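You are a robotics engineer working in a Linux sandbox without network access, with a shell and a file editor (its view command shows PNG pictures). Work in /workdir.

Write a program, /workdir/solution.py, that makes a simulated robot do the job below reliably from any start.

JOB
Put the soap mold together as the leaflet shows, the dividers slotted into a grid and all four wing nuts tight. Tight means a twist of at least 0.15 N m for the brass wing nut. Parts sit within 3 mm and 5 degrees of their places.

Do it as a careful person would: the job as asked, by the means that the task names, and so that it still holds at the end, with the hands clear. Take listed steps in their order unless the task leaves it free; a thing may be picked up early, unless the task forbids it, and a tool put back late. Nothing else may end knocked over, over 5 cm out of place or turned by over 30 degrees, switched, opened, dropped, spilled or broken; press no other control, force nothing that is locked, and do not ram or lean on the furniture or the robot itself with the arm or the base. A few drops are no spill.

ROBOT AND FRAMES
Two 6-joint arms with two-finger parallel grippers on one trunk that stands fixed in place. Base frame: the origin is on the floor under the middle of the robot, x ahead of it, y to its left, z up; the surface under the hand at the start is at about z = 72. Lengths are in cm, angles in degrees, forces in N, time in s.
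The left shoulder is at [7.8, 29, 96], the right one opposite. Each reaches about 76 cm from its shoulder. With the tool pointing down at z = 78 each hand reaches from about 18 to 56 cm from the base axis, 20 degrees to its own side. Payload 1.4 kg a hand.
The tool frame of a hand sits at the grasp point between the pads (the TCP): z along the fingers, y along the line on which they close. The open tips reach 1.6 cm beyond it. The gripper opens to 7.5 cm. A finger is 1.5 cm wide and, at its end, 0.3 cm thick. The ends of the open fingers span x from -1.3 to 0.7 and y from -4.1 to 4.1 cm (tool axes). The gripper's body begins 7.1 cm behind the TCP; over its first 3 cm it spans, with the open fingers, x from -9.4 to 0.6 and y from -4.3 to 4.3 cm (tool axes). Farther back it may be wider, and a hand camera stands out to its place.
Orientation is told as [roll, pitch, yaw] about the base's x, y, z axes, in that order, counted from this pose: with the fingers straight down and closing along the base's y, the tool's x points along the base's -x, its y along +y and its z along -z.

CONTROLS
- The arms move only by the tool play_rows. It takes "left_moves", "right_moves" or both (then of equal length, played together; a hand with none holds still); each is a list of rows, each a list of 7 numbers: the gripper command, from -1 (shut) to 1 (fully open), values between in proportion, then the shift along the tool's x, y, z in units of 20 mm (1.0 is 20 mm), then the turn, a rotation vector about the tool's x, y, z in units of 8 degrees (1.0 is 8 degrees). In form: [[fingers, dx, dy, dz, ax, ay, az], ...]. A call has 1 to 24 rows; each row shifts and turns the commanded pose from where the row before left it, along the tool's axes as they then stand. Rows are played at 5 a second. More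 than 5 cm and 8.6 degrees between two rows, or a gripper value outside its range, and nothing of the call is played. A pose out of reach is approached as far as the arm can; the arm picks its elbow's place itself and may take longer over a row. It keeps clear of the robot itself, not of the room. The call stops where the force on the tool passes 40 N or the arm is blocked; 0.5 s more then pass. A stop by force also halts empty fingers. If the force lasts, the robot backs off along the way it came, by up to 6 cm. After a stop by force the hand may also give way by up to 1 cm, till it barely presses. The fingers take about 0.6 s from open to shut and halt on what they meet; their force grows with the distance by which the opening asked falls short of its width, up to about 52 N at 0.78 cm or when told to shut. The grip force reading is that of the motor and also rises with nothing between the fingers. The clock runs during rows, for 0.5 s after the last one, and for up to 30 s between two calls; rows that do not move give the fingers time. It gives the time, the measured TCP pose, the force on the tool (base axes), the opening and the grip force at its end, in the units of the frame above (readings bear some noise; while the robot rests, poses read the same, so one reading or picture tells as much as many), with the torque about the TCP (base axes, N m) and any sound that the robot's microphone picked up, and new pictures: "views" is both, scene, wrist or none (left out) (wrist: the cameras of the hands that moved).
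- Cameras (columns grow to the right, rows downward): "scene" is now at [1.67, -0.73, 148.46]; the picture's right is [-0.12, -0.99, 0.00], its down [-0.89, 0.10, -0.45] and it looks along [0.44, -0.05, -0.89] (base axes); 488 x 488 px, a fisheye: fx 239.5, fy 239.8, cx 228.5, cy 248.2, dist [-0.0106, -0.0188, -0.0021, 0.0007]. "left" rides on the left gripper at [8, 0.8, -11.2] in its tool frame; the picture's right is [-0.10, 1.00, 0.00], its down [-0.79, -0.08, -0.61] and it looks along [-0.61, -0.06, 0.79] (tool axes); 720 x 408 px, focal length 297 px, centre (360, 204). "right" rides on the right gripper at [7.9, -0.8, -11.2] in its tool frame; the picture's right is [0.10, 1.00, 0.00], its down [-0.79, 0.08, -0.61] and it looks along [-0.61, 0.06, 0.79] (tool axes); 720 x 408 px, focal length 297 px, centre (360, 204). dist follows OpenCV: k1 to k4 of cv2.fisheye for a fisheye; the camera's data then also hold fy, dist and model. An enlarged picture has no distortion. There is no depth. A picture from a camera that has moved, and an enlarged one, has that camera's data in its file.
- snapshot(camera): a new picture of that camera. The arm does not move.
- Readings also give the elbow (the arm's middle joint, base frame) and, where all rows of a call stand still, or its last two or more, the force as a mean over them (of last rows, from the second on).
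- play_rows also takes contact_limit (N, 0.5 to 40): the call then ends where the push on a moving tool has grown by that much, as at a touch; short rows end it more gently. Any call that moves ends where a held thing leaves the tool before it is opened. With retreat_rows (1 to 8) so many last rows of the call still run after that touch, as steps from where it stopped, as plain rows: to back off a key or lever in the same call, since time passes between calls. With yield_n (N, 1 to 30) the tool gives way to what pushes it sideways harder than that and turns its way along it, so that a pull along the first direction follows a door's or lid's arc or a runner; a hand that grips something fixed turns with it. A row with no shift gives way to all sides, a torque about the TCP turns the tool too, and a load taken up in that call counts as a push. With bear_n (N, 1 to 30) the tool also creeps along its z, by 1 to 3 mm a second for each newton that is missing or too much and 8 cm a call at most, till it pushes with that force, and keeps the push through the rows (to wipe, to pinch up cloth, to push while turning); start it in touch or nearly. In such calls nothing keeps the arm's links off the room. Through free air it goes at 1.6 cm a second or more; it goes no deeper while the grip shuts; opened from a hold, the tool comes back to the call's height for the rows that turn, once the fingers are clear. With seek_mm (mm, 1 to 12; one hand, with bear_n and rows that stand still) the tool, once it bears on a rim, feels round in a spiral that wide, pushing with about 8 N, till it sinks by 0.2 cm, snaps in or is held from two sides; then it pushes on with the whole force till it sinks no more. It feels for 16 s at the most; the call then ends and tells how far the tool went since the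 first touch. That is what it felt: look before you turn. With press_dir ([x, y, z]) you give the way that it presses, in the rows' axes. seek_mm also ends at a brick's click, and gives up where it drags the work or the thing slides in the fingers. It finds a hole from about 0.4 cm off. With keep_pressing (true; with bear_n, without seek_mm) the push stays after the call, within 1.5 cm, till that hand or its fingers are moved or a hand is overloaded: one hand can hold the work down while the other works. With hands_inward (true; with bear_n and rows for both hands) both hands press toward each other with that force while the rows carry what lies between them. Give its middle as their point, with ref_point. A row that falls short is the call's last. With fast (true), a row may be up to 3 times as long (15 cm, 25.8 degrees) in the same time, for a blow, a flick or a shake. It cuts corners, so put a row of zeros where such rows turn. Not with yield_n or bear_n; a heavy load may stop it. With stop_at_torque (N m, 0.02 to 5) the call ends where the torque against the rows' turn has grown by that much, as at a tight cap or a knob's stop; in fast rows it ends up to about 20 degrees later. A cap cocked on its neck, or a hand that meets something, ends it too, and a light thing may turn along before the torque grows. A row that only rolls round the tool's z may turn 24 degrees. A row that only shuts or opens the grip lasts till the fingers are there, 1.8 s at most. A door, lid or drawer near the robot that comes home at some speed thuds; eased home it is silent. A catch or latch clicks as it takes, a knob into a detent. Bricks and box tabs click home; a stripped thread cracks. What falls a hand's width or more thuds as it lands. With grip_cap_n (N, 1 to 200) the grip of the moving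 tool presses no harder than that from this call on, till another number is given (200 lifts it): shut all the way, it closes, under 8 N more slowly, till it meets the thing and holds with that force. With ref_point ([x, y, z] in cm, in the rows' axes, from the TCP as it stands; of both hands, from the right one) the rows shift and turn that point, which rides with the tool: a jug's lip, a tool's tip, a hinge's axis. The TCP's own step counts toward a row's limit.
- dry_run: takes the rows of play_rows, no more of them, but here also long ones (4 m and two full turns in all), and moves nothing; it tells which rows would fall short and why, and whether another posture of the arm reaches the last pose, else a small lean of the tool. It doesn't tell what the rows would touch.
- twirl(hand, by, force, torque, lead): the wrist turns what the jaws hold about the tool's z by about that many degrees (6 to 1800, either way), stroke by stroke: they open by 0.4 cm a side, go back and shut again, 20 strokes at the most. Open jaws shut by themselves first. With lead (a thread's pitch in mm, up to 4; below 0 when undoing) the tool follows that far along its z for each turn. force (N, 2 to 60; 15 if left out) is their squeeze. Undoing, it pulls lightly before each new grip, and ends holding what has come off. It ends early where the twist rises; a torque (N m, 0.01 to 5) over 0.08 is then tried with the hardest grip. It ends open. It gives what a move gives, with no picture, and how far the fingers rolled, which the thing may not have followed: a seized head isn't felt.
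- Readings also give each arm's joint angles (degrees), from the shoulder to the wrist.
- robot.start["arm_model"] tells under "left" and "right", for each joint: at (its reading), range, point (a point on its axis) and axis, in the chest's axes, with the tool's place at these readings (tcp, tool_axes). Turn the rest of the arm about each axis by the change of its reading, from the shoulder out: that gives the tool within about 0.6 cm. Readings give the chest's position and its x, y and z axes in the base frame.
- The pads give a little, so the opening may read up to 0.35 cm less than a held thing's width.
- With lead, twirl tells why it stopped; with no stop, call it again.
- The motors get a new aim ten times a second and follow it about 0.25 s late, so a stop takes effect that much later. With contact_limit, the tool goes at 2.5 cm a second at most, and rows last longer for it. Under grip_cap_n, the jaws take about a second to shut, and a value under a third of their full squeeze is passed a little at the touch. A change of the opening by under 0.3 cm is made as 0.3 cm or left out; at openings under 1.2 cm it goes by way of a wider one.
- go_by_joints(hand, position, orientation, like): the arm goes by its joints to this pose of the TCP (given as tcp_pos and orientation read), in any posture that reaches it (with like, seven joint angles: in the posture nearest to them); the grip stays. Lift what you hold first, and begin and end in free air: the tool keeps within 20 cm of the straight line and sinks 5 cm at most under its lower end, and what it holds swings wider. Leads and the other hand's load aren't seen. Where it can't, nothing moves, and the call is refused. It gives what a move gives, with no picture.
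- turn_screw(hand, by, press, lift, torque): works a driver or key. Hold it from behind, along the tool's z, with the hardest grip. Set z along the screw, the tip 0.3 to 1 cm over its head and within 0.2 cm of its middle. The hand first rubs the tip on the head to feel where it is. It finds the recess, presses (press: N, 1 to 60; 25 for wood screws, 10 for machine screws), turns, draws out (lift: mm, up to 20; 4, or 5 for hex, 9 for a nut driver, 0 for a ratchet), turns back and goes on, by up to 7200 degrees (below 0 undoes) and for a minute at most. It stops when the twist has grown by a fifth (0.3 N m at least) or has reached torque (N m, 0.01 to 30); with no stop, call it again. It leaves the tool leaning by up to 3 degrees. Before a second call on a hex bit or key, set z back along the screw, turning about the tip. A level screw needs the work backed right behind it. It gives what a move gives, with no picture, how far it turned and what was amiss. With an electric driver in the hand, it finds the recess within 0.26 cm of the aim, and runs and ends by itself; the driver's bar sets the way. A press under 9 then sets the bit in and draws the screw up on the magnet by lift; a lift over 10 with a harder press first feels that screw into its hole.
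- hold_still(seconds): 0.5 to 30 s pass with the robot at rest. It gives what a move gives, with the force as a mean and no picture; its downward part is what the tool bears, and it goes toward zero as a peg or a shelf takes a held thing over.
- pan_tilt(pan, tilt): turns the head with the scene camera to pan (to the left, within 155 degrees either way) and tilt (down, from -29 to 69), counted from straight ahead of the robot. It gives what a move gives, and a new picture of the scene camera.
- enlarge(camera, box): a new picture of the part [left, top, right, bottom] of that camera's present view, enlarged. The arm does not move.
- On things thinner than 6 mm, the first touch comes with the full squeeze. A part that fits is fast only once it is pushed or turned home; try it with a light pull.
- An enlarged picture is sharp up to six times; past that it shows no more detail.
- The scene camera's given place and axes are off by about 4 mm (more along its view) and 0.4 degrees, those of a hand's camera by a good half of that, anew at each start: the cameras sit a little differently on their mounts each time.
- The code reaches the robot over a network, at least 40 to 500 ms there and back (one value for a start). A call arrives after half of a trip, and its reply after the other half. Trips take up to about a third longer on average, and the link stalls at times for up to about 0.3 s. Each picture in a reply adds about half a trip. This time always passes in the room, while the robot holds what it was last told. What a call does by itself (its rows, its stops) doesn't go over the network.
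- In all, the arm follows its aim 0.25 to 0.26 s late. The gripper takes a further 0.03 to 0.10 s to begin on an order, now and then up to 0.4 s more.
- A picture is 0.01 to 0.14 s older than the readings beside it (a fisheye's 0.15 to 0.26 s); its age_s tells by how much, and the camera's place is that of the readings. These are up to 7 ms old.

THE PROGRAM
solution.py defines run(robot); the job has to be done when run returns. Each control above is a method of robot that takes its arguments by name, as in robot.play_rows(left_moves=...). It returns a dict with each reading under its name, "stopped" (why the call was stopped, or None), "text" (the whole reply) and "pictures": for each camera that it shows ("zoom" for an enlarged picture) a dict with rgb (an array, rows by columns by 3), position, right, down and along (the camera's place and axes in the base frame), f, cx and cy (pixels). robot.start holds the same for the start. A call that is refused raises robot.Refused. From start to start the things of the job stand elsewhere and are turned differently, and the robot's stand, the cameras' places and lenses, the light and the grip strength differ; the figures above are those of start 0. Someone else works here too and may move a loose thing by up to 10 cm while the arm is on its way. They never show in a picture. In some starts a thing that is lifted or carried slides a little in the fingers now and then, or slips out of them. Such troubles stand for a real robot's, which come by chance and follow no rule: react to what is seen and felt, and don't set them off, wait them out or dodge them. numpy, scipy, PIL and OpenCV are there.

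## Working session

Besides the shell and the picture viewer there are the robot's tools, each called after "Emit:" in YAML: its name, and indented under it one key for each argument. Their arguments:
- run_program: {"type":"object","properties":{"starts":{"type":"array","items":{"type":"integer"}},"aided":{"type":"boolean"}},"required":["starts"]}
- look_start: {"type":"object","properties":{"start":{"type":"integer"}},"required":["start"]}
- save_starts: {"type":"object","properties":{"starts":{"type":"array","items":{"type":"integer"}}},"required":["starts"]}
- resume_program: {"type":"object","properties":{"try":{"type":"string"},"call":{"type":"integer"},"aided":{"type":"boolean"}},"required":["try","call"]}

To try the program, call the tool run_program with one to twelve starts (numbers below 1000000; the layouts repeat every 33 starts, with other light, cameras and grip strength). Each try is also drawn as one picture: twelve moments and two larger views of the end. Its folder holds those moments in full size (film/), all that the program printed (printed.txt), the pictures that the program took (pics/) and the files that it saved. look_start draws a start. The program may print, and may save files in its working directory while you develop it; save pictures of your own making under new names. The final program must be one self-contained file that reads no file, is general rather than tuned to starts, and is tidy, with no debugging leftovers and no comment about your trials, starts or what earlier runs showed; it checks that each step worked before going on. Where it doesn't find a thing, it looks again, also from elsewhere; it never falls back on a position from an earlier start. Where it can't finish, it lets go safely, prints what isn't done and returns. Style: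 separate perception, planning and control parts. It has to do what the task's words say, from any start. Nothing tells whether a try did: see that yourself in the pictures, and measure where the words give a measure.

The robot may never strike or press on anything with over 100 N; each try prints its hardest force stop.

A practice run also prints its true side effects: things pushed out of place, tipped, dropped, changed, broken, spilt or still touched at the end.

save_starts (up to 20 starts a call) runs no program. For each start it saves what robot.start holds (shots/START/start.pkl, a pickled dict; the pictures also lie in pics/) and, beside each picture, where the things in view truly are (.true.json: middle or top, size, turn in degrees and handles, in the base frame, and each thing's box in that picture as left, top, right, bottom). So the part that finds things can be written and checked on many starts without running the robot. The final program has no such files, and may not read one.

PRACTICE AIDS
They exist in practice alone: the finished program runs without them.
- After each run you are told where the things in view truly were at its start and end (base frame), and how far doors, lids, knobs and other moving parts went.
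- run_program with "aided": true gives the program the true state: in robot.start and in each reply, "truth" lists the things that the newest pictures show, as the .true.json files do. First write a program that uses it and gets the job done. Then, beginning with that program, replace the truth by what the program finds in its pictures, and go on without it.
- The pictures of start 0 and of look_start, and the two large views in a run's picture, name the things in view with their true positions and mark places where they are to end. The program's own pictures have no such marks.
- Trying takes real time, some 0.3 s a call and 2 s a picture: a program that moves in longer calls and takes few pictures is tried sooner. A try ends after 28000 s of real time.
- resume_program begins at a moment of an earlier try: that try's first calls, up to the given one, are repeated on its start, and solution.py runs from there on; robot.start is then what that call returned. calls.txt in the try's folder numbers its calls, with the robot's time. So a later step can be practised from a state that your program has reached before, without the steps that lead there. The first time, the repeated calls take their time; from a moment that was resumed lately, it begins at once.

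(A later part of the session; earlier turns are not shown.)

Emit:
run_program:
  starts: [0,11]
  aided: true

```text
start 0: the program crashed; ended at 121 s after 58 calls; force stops 0; side effects: none; picture: runs/017_start0/film.png
truly, at the start (base frame, cm): long mold wall middle [49.6, 15.8, 74.5], turned 1.0 degrees; short mold wall middle [59.3, -30.0, 74.5], turned -83.0 degrees; dark clamp bar middle [38.5, -48.8, 72.6], turned -29.0 degrees; long mold wall middle [59.3, 23.2, 74.5], turned -4.0 degrees; short mold wall middle [68.0, -28.6, 74.5], turned -96.0 degrees; dark clamp bar middle [56.3, 46.7, 72.6], turned 139.0 degrees; long white divider middle [49.4, 33.7, 75.0], turned 2.0 degrees; long white divider middle [49.5, 29.5, 75.0], turned 2.0 degrees; short green divider middle [45.6, -20.9, 75.0], turned 5.0 degrees; short green divider middle [46.0, -25.1, 75.0], turned 5.0 degrees; short green divider middle [46.4, -29.3, 75.0], turned 5.0 degrees; short green divider middle [46.8, -33.5, 75.0], turned 5.0 degrees; brass wing nut middle [40.3, -7.5, 72.7], turned 163.0 degrees; brass wing nut middle [35.6, -20.3, 72.7], turned -95.0 degrees; brass wing nut middle [36.9, 5.0, 72.7], turned 28.0 degrees; brass wing nut middle [39.4, -38.6, 72.7], turned 1.0 degrees
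truly, at the end (base frame, cm): long mold wall middle [49.6, 15.8, 74.5], turned 1.0 degrees; long mold wall middle [59.3, 23.2, 74.5], turned -4.0 degrees; short mold wall middle [68.0, -28.6, 74.5], turned -96.0 degrees; dark clamp bar middle [56.3, 46.7, 72.6], turned 139.0 degrees; long white divider middle [49.4, 33.7, 75.0], turned 2.0 degrees; long white divider middle [49.5, 29.5, 75.0], turned 2.0 degrees; short green divider middle [45.6, -20.9, 75.0], turned 5.0 degrees; short green divider middle [46.0, -25.1, 75.0], turned 5.0 degrees; brass wing nut middle [39.1, -9.4, 73.0], turned -136.0 degrees; brass wing nut middle [30.1, 20.5, 72.7], turned 179.0 degrees; soap mold base middle [55.0, -2.0, 76.8], turned -90.0 degrees; wide divider holder middle [46.2, -27.2, 73.0], turned -85.0 degrees; turner motor middle [43.0, 74.5, 75.8], turned -90.0 degrees; narrow divider holder middle [49.5, 31.6, 73.0], turned -88.0 degrees; soap mold leaflet middle [82.9, -2.0, 85.3], turned -90.0 degrees; brown setting egg middle [42.7, 83.0, 75.8], turned -90.0 degrees
e {'name': 'brass wing nut', 'centre': [30.1, 20.5, 72.7], 'size': [3.4, 1.5, 1.9], 'yaw': 179.0, 'tilt': 90, 'foot_top_z': [71.5, 74.0]}
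36 88s take right nut 0.28 [-0.04 -0.04  0.   -0.    0.   -2.96] skew [0. 0. 0.]
39 92s   down [ 0.07  0.1  -0.07  0.16 -0.34  0.15]
40 94s   shut 3.29 [ 0.31  0.03 -0.09 -0.2  -0.75 -0.03]
43 96s   held 0.31 [-0.03 -0.03 -0.46  2.41  0.16  0.24] {'name': 'brass wing nut', 'centre': [35.7, -20.2, 74.9], 'size': [3.4, 1.5, 1.9], 'yaw': -95.0, 'tilt': 90, 'foot_top_z': [74.1, 75.6]}
47 105s   set [ 0.39  0.08  0.29 -0.47 -1.1   0.3 ]
51 108s   lies 0.39 [-0.03  0.08  0.    0.    0.    0.07]
51 108s   true {'name': 'brass wing nut', 'centre': [33.2, -25.1, 73.0], 'size': [3.4, 1.5, 1.9], 'yaw': 20.0, 'tilt': 0, 'foot_top_z': [72.0, 73.9]}
54 114s take right nut 0.28 [ 0.39 -0.05  0.   -0.    0.   -0.32] skew [0. 0. 0.]
56 117s   down [-0.   -0.06 -0.12 -0.15 -0.37  0.22]
57 119s   shut 3.17 [ 0.1   0.12 -0.16  0.32 -0.41  0.09]
Traceback (most recent call last):
  File "solution.py", line 2167, in run
    try: go(t)
         ~~^^^
  File "solution.py", line 2207, in go
    bring(hands,b,lambda:Route(arms,b,goals_for(arms,b.kind,bench.free_seats(b.kind,goal)),bench.terrain(b),Terrain([future]+[t for t in things[1:] if t not in block]),[grown(corridor(base,goal),2),grown(footprint(future),4.5)]),True)
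    ~~~~~^^^^^^^^^^^^^^^^^^^^^^^^^^^^^^^^^^^^^^^^^^^^^^^^^^^^^^^^^^^^^^^^^^^^^^^^^^^^^^^^^^^^^^^^^^^^^^^^^^^^^^^^^^^^^^^^^^^^^^^^^^^^^^^^^^^^^^^^^^^^^^^^^^^^^^^^^^^^^^^^^^^^^^^^^^^^^^^^^^^^^^^^^^^^^^^^^^^^^^^^^^^^^^^^^^^^^^^^^^^^^^^^^
  File "solution.py", line 2187, in bring
    if not hands.take(p): continue
           ~~~~~~~~~~^^^
  File "solution.py", line 1971, in take
    self.line(arm, shifted(arm.tool, Z * 2.0), pace=0.8)
    ~~~~~~~~~^^^^^^^^^^^^^^^^^^^^^^^^^^^^^^^^^^^^^^^^^^^
  File "solution.py", line 1901, in line
    self._check(arm, self.rig.line(arm, *goals, **options))
    ~~~~~~~~~~~^^^^^^^^^^^^^^^^^^^^^^^^^^^^^^^^^^^^^^^^^^^^
  File "solution.py", line 1898, in _check
    raise Trouble(f"the {arm.hand} arm was stopped: {self.rig.reply['stopped']}")
<run_path>.Trouble: the right arm was stopped: stopped in row 3 (right hand): the held thing left the tool; the commanded pose is now the measured one

start 11: the program did not end by itself; ended at 32193 s after 17600 calls; force stops 0; side effects: none; picture: runs/017_start11/film.png
truly, at the start (base frame, cm): long mold wall middle [52.9, 22.5, 74.5], turned 174.0 degrees; short mold wall middle [65.6, -32.4, 74.5], turned -130.0 degrees; dark clamp bar middle [47.8, -43.3, 72.6], turned -11.0 degrees; long mold wall middle [55.5, 28.9, 74.5], turned -4.0 degrees; short mold wall middle [33.2, -28.0, 74.5], turned -111.0 degrees; dark clamp bar middle [39.0, 49.6, 72.6], turned 35.0 degrees; long white divider middle [52.0, 39.1, 75.0], turned 0.0 degrees; long white divider middle [52.0, 34.9, 75.0], turned 0.0 degrees; short green divider middle [46.5, -19.4, 75.0], turned 2.0 degrees; short green divider middle [46.7, -23.6, 75.0], turned 2.0 degrees; short green divider middle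 [46.8, -27.8, 75.0], turned 2.0 degrees; short green divider middle [46.9, -32.0, 75.0], turned 2.0 degrees; brass wing nut middle [32.7, -9.4, 72.7], turned 80.0 degrees; brass wing nut middle [29.8, 21.9, 72.7], turned 73.0 degrees; brass wing nut middle [24.6, -10.3, 72.7], turned -3.0 degrees; brass wing nut middle [29.1, 5.6, 72.7], turned -150.0 degrees
truly, at the end (base frame, cm): long mold wall middle [52.9, 22.5, 74.5], turned 174.0 degrees; short mold wall middle [65.6, -32.4, 74.5], turned -130.0 degrees; dark clamp bar middle [47.8, -43.3, 72.6], turned -11.0 degrees; long mold wall middle [55.5, 28.9, 74.5], turned -4.0 degrees; short mold wall middle [33.2, -28.0, 74.5], turned -111.0 degrees; short green divider middle [46.5, -19.4, 75.0], turned 2.0 degrees; short green divider middle [46.7, -23.6, 75.0], turned 2.0 degrees; short green divider middle [46.8, -27.8, 75.0], turned 2.0 degrees; short green divider middle [46.9, -32.0, 75.0], turned 2.0 degrees; brass wing nut middle [32.7, -9.4, 72.7], turned 80.0 degrees; brass wing nut middle [24.6, -10.3, 72.7], turned -3.0 degrees; brass wing nut middle [23.1, 10.5, 73.0], turned -95.0 degrees; soap mold base middle [55.0, 3.0, 76.8], turned -90.0 degrees; narrow divider holder middle [52.0, 37.0, 73.0], turned -90.0 degrees; wide divider holder middle [46.7, -25.7, 73.0], turned -88.0 degrees
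17487 31982s lost []
17490 31990s take left nut 0.11 [ 0.09  0.15  0.    0.   -0.    9.03] skew [0. 0. 0.]
17490 31990s ASTRAY the nut is not where it was
17494 31995s lost []
17497 32002s take left nut 0.13 [ 0.11  0.16  0.    0.   -0.    8.49] skew [0. 0. 0.]
17497 32002s ASTRAY the nut is not where it was
17501 32008s lost []
17504 32015s take left nut 0.12 [ 0.05  0.1   0.   -0.   -0.    6.5 ] skew [0. 0. 0.]
17504 32015s ASTRAY the nut is not where it was
17508 32020s lost []
17511 32027s take left nut 0.07 [-0.06  0.39  0.    0.    0.   -0.86] skew [0. 0. 0.]
17511 32027s ASTRAY the nut is not where it was
17515 32033s lost []
17518 32040s take left nut 0.1 [ 0.08  0.28  0.   -0.   -0.    6.22] skew [0. 0. 0.]
17518 32040s ASTRAY the nut is not where it was
17522 32045s lost []
17525 32053s take left nut 0.12 [ 0.11  0.14  0.    0.   -0.    9.31] skew [0. 0. 0.]
17525 32053s ASTRAY the nut is not where it was
17529 32058s lost []
17532 32065s take left nut 0.09 [-0.23  0.07  0.   -0.   -0.   -1.25] skew [0. 0. 0.]
17532 32065s ASTRAY the nut is not where it was
17536 32071s lost []
17539 32078s take left nut 0.12 [ 0.16  0.12  0.    0.   -0.   10.01] skew [0. 0. 0.]
17539 32078s ASTRAY the nut is not where it was
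17543 32083s lost []
17546 32090s take left nut 0.12 [ 0.11  0.05  0.   -0.   -0.    8.31] skew [0. 0. 0.]
17546 32090s ASTRAY the nut is not where it was
17550 32096s lost []
17553 32103s take left nut 0.07 [-0.03  0.4   0.   -0.    0.   -0.71] skew [0. 0. 0.]
17553 32103s ASTRAY the nut is not where it was
17557 32109s lost []
17560 32116s take left nut 0.13 [ 0.14  0.09  0.   -0.   -0.    8.75] skew [0. 0. 0.]
17560 32116s ASTRAY the nut is not where it was
17564 32122s lost []
17567 32129s take left nut 0.13 [ 0.09  0.04  0.    0.   -0.    7.72] skew [0. 0. 0.]
17567 32129s ASTRAY the nut is not where it was
17571 32134s lost []
17574 32141s take left nut 0.11 [ 0.17  0.14  0.    0.   -0.   10.1 ] skew [0. 0. 0.]
17574 32141s ASTRAY the nut is not where it was
17578 32147s lost []
17581 32154s take left nut 0.12 [ 0.1   0.05  0.   -0.   -0.    7.48] skew [0. 0. 0.]
17581 32154s ASTRAY the nut is not where it was
17585 32160s lost []
17588 32167s take left nut 0.11 [ 0.1   0.06  0.   -0.   -0.    8.82] skew [0. 0. 0.]
17588 32167s ASTRAY the nut is not where it was
17592 32172s lost []
17595 32180s take left nut 0.12 [ 0.08  0.07  0.   -0.   -0.    9.19] skew [0. 0. 0.]
17595 32180s ASTRAY the nut is not where it was
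17599 32185s lost []
```

```bash
cd /workdir; df -h . | tail -1; du -sh runs/017_start11 runs/017_start0; head -30 runs/017_start11/printed.txt | cut -c1-220; echo; head -22 runs/017_start0/printed.txt | cut -c1-220; ls runs/017_start0; ls runs/017_start11 | head -20; ls runs/017_start11 | wc -l
```

```text
/dev/vda        252G  6.2G   75G   8% /
3.9G	runs/017_start11
21M	runs/017_start0
17 53s take left nut 0.3 [ 0.04 -0.08  0.    0.   -0.    1.33] skew [0. 0. 0.]
19 56s   down [-0.04  0.07 -0.02 -0.32  0.06  0.05]
20 58s   shut 1.34 [ 0.49 -0.44  0.01 -1.2  -1.03  0.15]
22 61s ASTRAY the fingers did not close on the nut
27 67s lost [('nut', 0.2)]
27 67s found nut [29.79  5.8  72.74]
31 77s take right nut 0.0 [-0.   -0.    0.   -0.   -0.   -0.01] skew [0. 0. 0.]
31 77s ASTRAY the nut is not where it was
36 85s lost [('nut', 0.0)]
36 85s found nut [22.8  11.33 72.74]
39 92s take left nut 0.14 [ 0.11  0.06  0.    0.   -0.    9.68] skew [0. 0. 0.]
39 92s ASTRAY the nut is not where it was
43 98s lost []
46 105s take left nut 0.09 [ 0.05  0.33  0.   -0.    0.    5.26] skew [0. 0. 0.]
46 105s ASTRAY the nut is not where it was
50 111s lost []
53 118s take left nut 0.12 [ 0.12  0.02  0.    0.   -0.   10.41] skew [0. 0. 0.]
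53 118s ASTRAY the nut is not where it was
57 123s lost []
60 131s take left nut 0.13 [ 0.19  0.08  0.    0.   -0.    9.49] skew [0. 0. 0.]
60 131s ASTRAY the nut is not where it was
64 136s lost []
67 144s take left nut 0.12 [ 0.19  0.06  0.   -0.   -0.   12.84] skew [0. 0. 0.]
67 144s ASTRAY the nut is not where it was
71 149s lost []
74 156s take left nut 0.09 [-0.04  0.03  0.    0.   -0.    3.26] skew [0. 0. 0.]
74 156s ASTRAY the nut is not where it was
78 162s lost []
81 169s take left nut 0.08 [-0.05  0.56  0.    0.   -0.   -4.21] skew [0. 0. 0.]
81 169s ASTRAY the nut is not where it was

17 55s take left nut 0.3 [-0.05 -0.04  0.   -0.   -0.   -2.31] skew [0. 0. 0.]
20 60s   down [ 0.15 -0.04  0.14 -0.21 -0.23  0.04]
21 62s   shut 3.29 [ 0.03 -0.13  0.14 -0.01 -0.34  0.02]
24 63s   held 0.33 [-0.01  0.11  0.08 -1.05  0.05  0.06] {'name': 'brass wing nut', 'centre': [36.7, 5.0, 74.4], 'size': [3.4, 1.5, 1.9], 'yaw': 27.0, 'tilt': 90, 'foot_top_z': [73.7, 75.2]}
28 74s   set [ 0.02 -0.06 -0.03  0.11 -0.16 -0.06]
32 76s   lies 0.29 [ 0.33 -0.06  0.   -0.    0.   -3.17]
32 76s   true {'name': 'brass wing nut', 'centre': [30.1, 20.5, 72.7], 'size': [3.4, 1.5, 1.9], 'yaw': 179.0, 'tilt': 90, 'foot_top_z': [71.5, 74.0]}
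36 88s take right nut 0.28 [-0.04 -0.04  0.   -0.    0.   -2.96] skew [0. 0. 0.]
39 92s   down [ 0.07  0.1  -0.07  0.16 -0.34  0.15]
40 94s   shut 3.29 [ 0.31  0.03 -0.09 -0.2  -0.75 -0.03]
43 96s   held 0.31 [-0.03 -0.03 -0.46  2.41  0.16  0.24] {'name': 'brass wing nut', 'centre': [35.7, -20.2, 74.9], 'size': [3.4, 1.5, 1.9], 'yaw': -95.0, 'tilt': 90, 'foot_top_z': [74.1, 75.6]}
47 105s   set [ 0.39  0.08  0.29 -0.47 -1.1   0.3 ]
51 108s   lies 0.39 [-0.03  0.08  0.    0.    0.    0.07]
51 108s   true {'name': 'brass wing nut', 'centre': [33.2, -25.1, 73.0], 'size': [3.4, 1.5, 1.9], 'yaw': 20.0, 'tilt': 0, 'foot_top_z': [72.0, 73.9]}
54 114s take right nut 0.28 [ 0.39 -0.05  0.   -0.    0.   -0.32] skew [0. 0. 0.]
56 117s   down [-0.   -0.06 -0.12 -0.15 -0.37  0.22]
57 119s   shut 3.17 [ 0.1   0.12 -0.16  0.32 -0.41  0.09]
Traceback (most recent call last):
calls.txt
film
film.png
log.pkl
look_0017_0.jpg
look_0017_1.jpg
look_0024_0.jpg
look_0024_1.jpg
look_0032_0.jpg
look_0032_1.jpg
look_0036_0.jpg
look_0036_1.jpg
look_0043_0.jpg
look_0043_1.jpg
look_0051_0.jpg
look_0051_1.jpg
look_0054_0.jpg
look_0054_1.jpg
pics
printed.txt
solution.py
state_0013_calibrated.pkl
calls.txt
film
film.png
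look_0017_0.jpg
look_0017_1.jpg
look_0031_0.jpg
look_0031_1.jpg
look_0039_0.jpg
look_0039_1.jpg
look_0046_0.jpg
look_0046_1.jpg
look_0053_0.jpg
look_0053_1.jpg
look_0060_0.jpg
look_0060_1.jpg
look_0067_0.jpg
look_0067_1.jpg
look_0074_0.jpg
look_0074_1.jpg
look_0081_0.jpg
5029
```

```bash
cd /workdir; ls; ls dev dev/src; wc -l dev/src/*.py dev/rig.py dev/e12.py; cat dev/mk.sh; cat dev/rig.py; df -h . | tail -1
```

```text
__pycache__
dev
pics
runs
shots
solution.py
start0
dev:
e1.py
e10.py
e11.py
e12.py
e2.py
e3.py
e4.py
e5.py
e6.py
e7.py
e8.py
e9.py
explib.py
kin.py
layouts.pkl
lib.py
mk.sh
mont.py
plot.py
rig.py
src
t1.py
t1.txt
t10.py
t11.py
t12.py
t13.py
t14.py
t15.py
t16.py
t17.py
t18.py
t19.py
t2.py
t20.py
t3.py
t4.py
t5.py
t6.py
t7.py
t8.py
t9.py

dev/src:
a_geometry.py
b_models.py
c_vision.py
c_vision2.py
d_arm.py
e_plan.py
f_control.py
g_calib.py
h_skills.py
   113 dev/src/a_geometry.py
   192 dev/src/b_models.py
   313 dev/src/c_vision.py
   245 dev/src/c_vision2.py
   114 dev/src/d_arm.py
   546 dev/src/e_plan.py
   220 dev/src/f_control.py
    63 dev/src/g_calib.py
   298 dev/src/h_skills.py
    64 dev/rig.py
    41 dev/e12.py
  2209 total
#!/bin/sh
# usage: mk.sh eN [state.pkl]
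cd /workdir; cat dev/src/*.py dev/rig.py > solution.py
if [ -n "$2" ]; then python3 -c "
import base64,sys
print('import base64\nSTATE=pickle.loads(base64.b64decode(%r))'%base64.b64encode(open('$2','rb').read()))" >> solution.py; else echo "STATE=None" >> solution.py; fi
cat dev/$1.py >> solution.py; python3 -m py_compile solution.py

# ---- experiment harness ----
import pickle, time
np.set_printoptions(precision=2,suppress=True,linewidth=200)
def tw(a,b): return twist_between(a,b)*[1,1,1,57.3,57.3,57.3]
TAP=[]
class Tap:
    def __init__(s,robot): s._r=robot; s.log=[('start',{},robot.start,None)]; s.start=robot.start; s.Refused=robot.Refused; s.truth=robot.start.get('truth',[]); s.seen={}; s.time=0; s.looks=[]
    def __getattr__(s,name):
        f=getattr(s._r,name)
        def call(**kw):
            r=f(**kw); s.log.append((name,kw,{k:v for k,v in r.items() if k!='pictures'},None))
            if r.get('truth'): s.truth=r['truth']
            s.time=r.get('time',s.time)
            return r
        return call
def report(*a): print('%d %.0fs'%(len(TAP[0].log)-1,TAP[0].time),*a,flush=True)
NAMES={'long wall':'long mold','short wall':'short mold','bar':'bar','white divider':'white','green divider':'green','nut':'nut','base':'base'}
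def true_of(body):
    c=[t for t in TAP[0].truth if NAMES[body.kind] in t['name']]
    return min(c,key=lambda t:length(np.array(t['centre'])-body.position)) if c else None
def truth_miss(hands,arm):
    t,b=true_of(arm.load),true_of(hands.bench.base)
    if not t or not b: return ''
    B=flat(*b['centre'][:2],72,(b['yaw']+90)*DEG)
    mid=apply(arm.load.pose,(arm.load.shape.low+arm.load.shape.high)/2)
    return 'err %s tilt %s'%(apply(inverse(hands.bench.base.pose),mid)-apply(inverse(B),t['centre']),t['tilt'])
def say(rig,arm,tag=''):
    r=rig.reply;h=arm.hand
    report(tag,'p',arm.tool[:3,3],'o',tool_degrees(arm.tool[:3,:3]),'F',r[h+'_ft_force'],'T',r[h+'_ft_torque'],'w',arm.width,r['stopped'] or '')
def overlay(view,targets,scenery=(),gap=4.0):
    im=np.ascontiguousarray(view.rgb.astype(np.uint8)[...,::-1])
    e=Edges(view,targets,scenery,gap)
    if len(e.owner):
        for p,q in zip(e.pixels,e.scores(1).max(1)):
            cv2.circle(im,tuple(int(v) for v in np.rint(p*16)),12,(0,int(255*min(1,q*2)),int(255*min(1,2-2*q))),-1,cv2.LINE_AA,4)
    return im
_look=Hands.look
def _logged_look(self,arm,*a,**k):
    before=dict(things=[(b.kind,b.pose) for b in self.bench.things],tool=arm.tool,load=self.bench.things.index(arm.load) if arm.load else None)
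    m=_look(self,arm,*a,**k);n=len(TAP[0].log)-1
    for i,v in enumerate(self.views):
        cv2.imwrite('look_%04d_%d.jpg'%(n,i),overlay(v,m.targets,self.bench.things),[1,88])
    return m
Hands.look=_logged_look
def save_state(rig,bench,name):
    st=dict(n=len(TAP[0].log)-1,things=[(b.kind,b.pose) for b in bench.things],fitted=[bench.things.index(b) for b in bench.fitted],head=rig.head_error,fisheye=rig.fisheye,
      arms=[dict({k:v for k,v in a.__dict__.items() if k not in('model','load')},m=a.model.__dict__,load=bench.things.index(a.load) if a.load else None) for a in rig.arms])
    for a in st['arms']: a['picture']=dict(a['picture'],rgb=a['picture']['rgb'].shape)
    st['fisheye']=dict(st['fisheye'],rgb=st['fisheye']['rgb'].shape)
    pickle.dump(st,open('state_%04d_%s.pkl'%(st['n'],name),'wb'))
def load_state(robot,st):
    bench=Bench([Body(k,p) for k,p in st['things']]);bench.fitted=[bench.things[i] for i in st['fitted']]
    rig=Rig.__new__(Rig);rig.robot,rig.reply,rig.head_error=robot,robot.start,st['head'];rig.arms=[]
    rig.fisheye=dict(st['fisheye'],rgb=np.zeros(st['fisheye']['rgb'],np.uint8))
    for d in st['arms']:
        a=Arm.__new__(Arm);d=dict(d);a.model=ArmModel(d['side']);a.model.__dict__.update(d.pop('m'));a.__dict__.update(d)
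        a.picture=dict(a.picture,rgb=np.zeros(a.picture['rgb'],np.uint8))
        a.load=None if d['load'] is None else bench.things[d['load']];rig.arms.append(a)
    return rig,bench
def run(robot):
    t=Tap(robot);TAP.append(t)
    try: go(t)
    finally: pickle.dump(t.log,open('log.pkl','wb'))
/dev/vda        252G  6.2G   75G   8% /
```

```bash
cd /workdir; cat dev/src/a_geometry.py dev/src/b_models.py
```

```text
"""Assembles the soap mold with two soft arms, steered by the cameras.

Parts of this file: geometry, part models, perception, arm model, planning, control, the job.
Lengths are in cm; angles are in radians unless a name or a comment says degrees.
"""
import collections
import itertools

import cv2
import numpy as np
from scipy import ndimage
from scipy.optimize import least_squares
from scipy.spatial import ConvexHull
from scipy.spatial.transform import Rotation

# ======================================================================================
# Geometry
# ======================================================================================

X, Y, Z = np.eye(3)
DEG = np.pi / 180
TOOL_DOWN = np.diag([-1.0, 1.0, -1.0])


class Trouble(Exception):
    """A step did not work out."""


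def unit(v):
    v = np.asarray(v, float)
    return v / np.maximum(np.linalg.norm(v, axis=-1, keepdims=True), 1e-12)


def length(v):
    return float(np.linalg.norm(v))


def wrap(angle):
    return (angle + np.pi) % (2 * np.pi) - np.pi


def turn(vector):
    """The rotation matrix of a rotation vector."""
    return cv2.Rodrigues(np.array(vector, float))[0]


def turn_of(rotation):
    """The rotation vector of a rotation matrix."""
    return Rotation.from_matrix(rotation).as_rotvec()


def frame(position=(0, 0, 0), rotation=None):
    pose = np.eye(4)
    pose[:3, 3] = position
    if rotation is not None:
        pose[:3, :3] = rotation
    return pose


def flat(x, y, z, yaw=0.0):
    return frame((x, y, z), turn(Z * yaw))


def inverse(pose):
    return frame(-pose[:3, :3].T @ pose[:3, 3], pose[:3, :3].T)


def apply(pose, points):
    return np.asarray(points, float) @ pose[:3, :3].T + pose[:3, 3]


def yaw_of(pose):
    return float(np.arctan2(pose[1, 0], pose[0, 0]))


def shifted(pose, shift):
    return frame(pose[:3, 3] + shift, pose[:3, :3])


def twisted(pose, twist, pivot):
    """The pose after a shift twist[:3] and a turn twist[3:] about the pivot."""
    rotation = turn(twist[3:])
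    return frame(pivot + rotation @ (pose[:3, 3] - pivot) + twist[:3], rotation @ pose[:3, :3])


def twist_between(start, end):
    return np.r_[end[:3, 3] - start[:3, 3], turn_of(end[:3, :3] @ start[:3, :3].T)]


def blend(start, end, share):
    return twisted(start, twist_between(start, end) * share, start[:3, 3])


def angle_between(a, b):
    return float(np.arccos(np.clip(unit(a) @ unit(b), -1, 1)))


def tool_rotation(degrees):
    """The tool's axes for [roll, pitch, yaw] as the robot tells them."""
    return Rotation.from_euler("xyz", degrees, degrees=True).as_matrix() @ TOOL_DOWN


def tool_degrees(rotation):
    return Rotation.from_matrix(rotation @ TOOL_DOWN).as_euler("xyz", degrees=True)


def tool_axes(approach, closing):
    """The tool's axes with z along approach and y as near to closing as can be."""
    z = unit(approach)
    y = unit(closing - z * (closing @ z))
    return np.column_stack([np.cross(y, z), y, z])


# ======================================================================================
# Models of the kit and of the gripper, as unions of convex solids
# ======================================================================================

TABLE_Z = 72.0
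PLATE = np.array([21.0, 29.0, 2.0])
STUD_X, STUD_Y, STUD_TOP = 8.55, 11.2, 9.7
WALL_HEIGHT, DIVIDER_HEIGHT, BAR_HEIGHT = 5.0, 4.4, 1.2
HOLE_SIDE = 0.25                      # a long wall's holes lie this far behind its middle
WHITE_PLACES = (-2.4, 2.4)
GREEN_PLACES = (-6.3, -2.1, 2.1, 6.3)
RACK_PITCH, RACK_FLOOR = 4.2, 0.8

TABLE, PINE, OAK, RACK, DARK, SHEET, WHITE, GREEN, BRASS, STEEL, HOLE, FINGER, ROBOT, UNKNOWN = range(14)


class Solid:
    """The convex hull of some corners: its face planes and its edges."""

    def __init__(self, corners, material, decal=False):
        corners = np.array(corners, float)
        hull = ConvexHull(corners)
        _, first, face = np.unique(hull.equations.round(4) + 0.0, axis=0, return_index=True,
                                   return_inverse=True)
        self.corners, self.material = corners[hull.vertices], material
        self.planes = hull.equations[first]
        self.edges = []
        for i, j in zip(*np.nonzero(hull.neighbors > np.arange(len(face))[:, None])):
            normals = self.planes[face[[i, hull.neighbors[i, j]]], :3]
            if normals[0] @ normals[1] < 0.9999 and not (decal and normals[:, 2].max() < 0.5):
                self.edges.append((*corners[np.delete(hull.simplices[i], j)], *normals))


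def box(x, y, z, material, decal=False):
    return Solid(list(itertools.product(x, y, z)), material, decal)


def slab(outline, y, material):
    """An outline in x and z, drawn out along y."""
    return Solid([(x, side, z) for x, z in outline for side in y], material)


def round_solid(x, y, rings, material, decal=False, sides=12):
    """A body of revolution about an upright axis, from (height, radius) pairs."""
    angles = (np.arange(sides) + 0.5) * 2 * np.pi / sides
    grow = 2 / (1 + np.cos(np.pi / sides))
    return Solid([(x + grow * r * np.cos(a), y + grow * r * np.sin(a), z)
                  for z, r in rings for a in angles], material, decal)


def panel(x0, x1, z0, z1, cuts):
    """A rectangle with its corners cut: bottom left, bottom right, top right, top left."""
    a, b, c, d = cuts
    return [(x0, z0 + a), (x0 + a, z0), (x1 - b, z0), (x1, z0 + b),
            (x1, z1 - c), (x1 - c, z1), (x0 + d, z1), (x0, z1 - d)]


def both(half):
    return (-half, half)


class Shape:
    """Solids, with points spread along their edges for matching against pictures."""

    def __init__(self, solids, spacing=0.2):
        self.solids = solids
        rows = []
        for solid in solids:
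            for a, b, n1, n2 in solid.edges:
                count = max(1, int(round(length(b - a) / spacing)))
                for i in range(count):
                    rows.append(np.r_[a + (b - a) * (i + 0.5) / count, unit(b - a), n1, n2,
                                      length(b - a) / count, (i * 0.618034 + len(rows) * 1e-9) % 1])
        rows = np.array(rows)
        self.points, self.tangents = rows[:, 0:3], rows[:, 3:6]
        self.normals1, self.normals2 = rows[:, 6:9], rows[:, 9:12]
        self.spacing, self.rank = rows[:, 12], rows[:, 13]
        self.crease = (self.normals1 * self.normals2).sum(1) < 0.8
        corners = np.vstack([solid.corners for solid in solids])
        self.low, self.high = corners.min(0), corners.max(0)
        self.corners = np.array(list(itertools.product(*zip(self.low, self.high))))


def base_shape():
    top = PLATE[2]
    solids = [box(both(PLATE[0] / 2), both(PLATE[1] / 2), (0, top), OAK),
              box(both(6.5), both(10.0), (top, top + 0.01), SHEET, decal=True)]
    for x, y in itertools.product(both(STUD_X), both(STUD_Y)):
        solids.append(round_solid(x, y, [(top, 0.29), (STUD_TOP - 0.2, 0.29), (STUD_TOP, 0.17)], STEEL))
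    return Shape(solids)


def long_wall_shape():
    h, cut = WALL_HEIGHT / 2, 0.15
    solids = [box(both(13.4), (-0.6, 1.1), both(h), PINE),
              slab(panel(-10.45, 10.45, -h, h, [cut] * 4), (-1.1, -0.6), PINE),
              slab(panel(11.95, 13.4, -h, h, [cut, 0, 0, cut]), (-1.1, -0.6), PINE),
              slab(panel(-13.4, -11.95, -h, h, [0, cut, cut, 0]), (-1.1, -0.6), PINE)]
    solids += [round_solid(x, HOLE_SIDE, [(h, 0.35), (h + 0.01, 0.35)], HOLE, decal=True)
               for x in both(STUD_Y)]
    return Shape(solids)


def short_wall_shape():
    h, cut, lead = WALL_HEIGHT / 2, 0.25, 0.15
    near, far = WHITE_PLACES[1] - 0.25, WHITE_PLACES[1] + 0.25
    return Shape([slab(panel(-7.65, 7.65, -h, h, [cut] * 4), (-0.25, 0.7), PINE),
                  slab(panel(-near, near, -h, h, [lead] * 4), (-0.7, -0.25), PINE),
                  slab(panel(far, 7.65, -h, h, [lead, cut, cut, lead]), (-0.7, -0.25), PINE),
                  slab(panel(-7.65, -far, -h, h, [cut, lead, lead, cut]), (-0.7, -0.25), PINE)])


def divider_shape(half, slots, up, material):
    """A divider whose slots open upward (up = 1) or downward (up = -1)."""
    h, cut = DIVIDER_HEIGHT / 2, 0.2
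    stops = [-half] + [x + side for x in slots for side in both(0.25)] + [half]
    outlines = [panel(-half, half, -h, 0, [cut, cut, 0, 0])]
    outlines += [panel(a, b, 0, h, [0, 0, cut, cut]) for a, b in zip(stops[::2], stops[1::2])]
    return Shape([slab([(x, up * z) for x, z in outline], both(0.2), material) for outline in outlines])


def bar_shape():
    h = BAR_HEIGHT / 2
    return Shape([box(both(9.9), both(1.0), both(h), DARK)]
                 + [round_solid(x, 0, [(h, 0.35), (h + 0.01, 0.35)], HOLE, decal=True)
                    for x in both(STUD_X)])


def nut_shape():
    """The origin is the middle of the hub's underside; the wings spread along x and rise along z."""
    wing = [(0.6, 0.25), (1.7, 1.15), (1.6, 1.8), (1.15, 1.9), (0.55, 0.9)]
    return Shape([round_solid(0, 0, [(0, 0.75), (0.9, 0.64)], BRASS, sides=16)]
                 + [slab([(side * x, z) for x, z in wing], both(0.12), BRASS) for side in both(1)],
                 spacing=0.1)


def rack_shape(half_x, half_y, rail_x):
    """A divider holder; its dividers run along x."""
    return Shape([box(both(half_x), both(half_y), (0, RACK_FLOOR), RACK)]
                 + [box((x - 0.6, x + 0.6), both(half_y), (RACK_FLOOR, 2.0), RACK) for x in both(rail_x)])


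SHAPES = {
    "base": base_shape(),
    "long wall": long_wall_shape(),
    "short wall": short_wall_shape(),
    "white divider": divider_shape(10.9, GREEN_PLACES, 1, WHITE),
    "green divider": divider_shape(7.1, WHITE_PLACES, -1, GREEN),
    "bar": bar_shape(),
    "nut": nut_shape(),
    "white rack": rack_shape(9.0, 4.2, 7.9),
    "green rack": rack_shape(5.2, 8.4, 4.1),
    "leaflet": Shape([slab([(0, 0), (0, 0.4), (14.0, 26.5), (14.5, 26.3)], both(21.0), SHEET)], spacing=0.5),
}


FINGER_TIP = np.array([0.1, 0.0, 1.55])
FINGER_SECTIONS = [(1.55, -0.52, 0.24), (-1.14, -2.52, 0.72), (-3.9, -4.24, 1.87), (-6.3, -9.0, 2.6)]


def finger_shape(side, material, sections):
    """A finger in tool axes, with its pad at y = 0, from sections of (z, least x, thickness)."""
    return Shape([Solid([(x, side * y, z) for z, back, thick in pair for x in (back, 0.7) for y in (0, thick)],
                        material) for pair in zip(sections, sections[1:])])


FINGERS = {side: finger_shape(side, ROBOT, FINGER_SECTIONS) for side in both(1)}
PALM = Shape([box((-9.4, 0.7), both(4.3), (-10.1, -6.3), ROBOT),
              round_solid(-4.4, 0, [(-19.5, 3.2), (-10.1, 3.2)], ROBOT)], spacing=1.0)
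CAMERA_STICK = Shape([box((6.3, 9.6), both(2.2), (-13.5, -9.9), ROBOT),
                      box((0.0, 7.0), both(1.5), (-14.0, -11.0), ROBOT)], spacing=1.0)
ARM_LINKS = [Shape([round_solid(0, 0, [(-4.5, radius), (span + 4.5, radius)], ROBOT, sides=8)], spacing=5.0)
             for span, radius in ((26.4, 5.0), (25.2, 6.0), (7.4, 4.8))]


class Body:
    """A thing in the room with its believed pose."""

    def __init__(self, kind, pose, shape=None):
        self.kind, self.pose = kind, pose
        self.shape = shape or SHAPES[kind]

    @property
    def position(self):
        return self.pose[:3, 3]


def gripper_bodies(tool, width):
    return [Body("robot", tool @ frame((0, side * width / 2, 0)), FINGERS[side]) for side in both(1)] \
        + [Body("robot", tool, PALM)]
```

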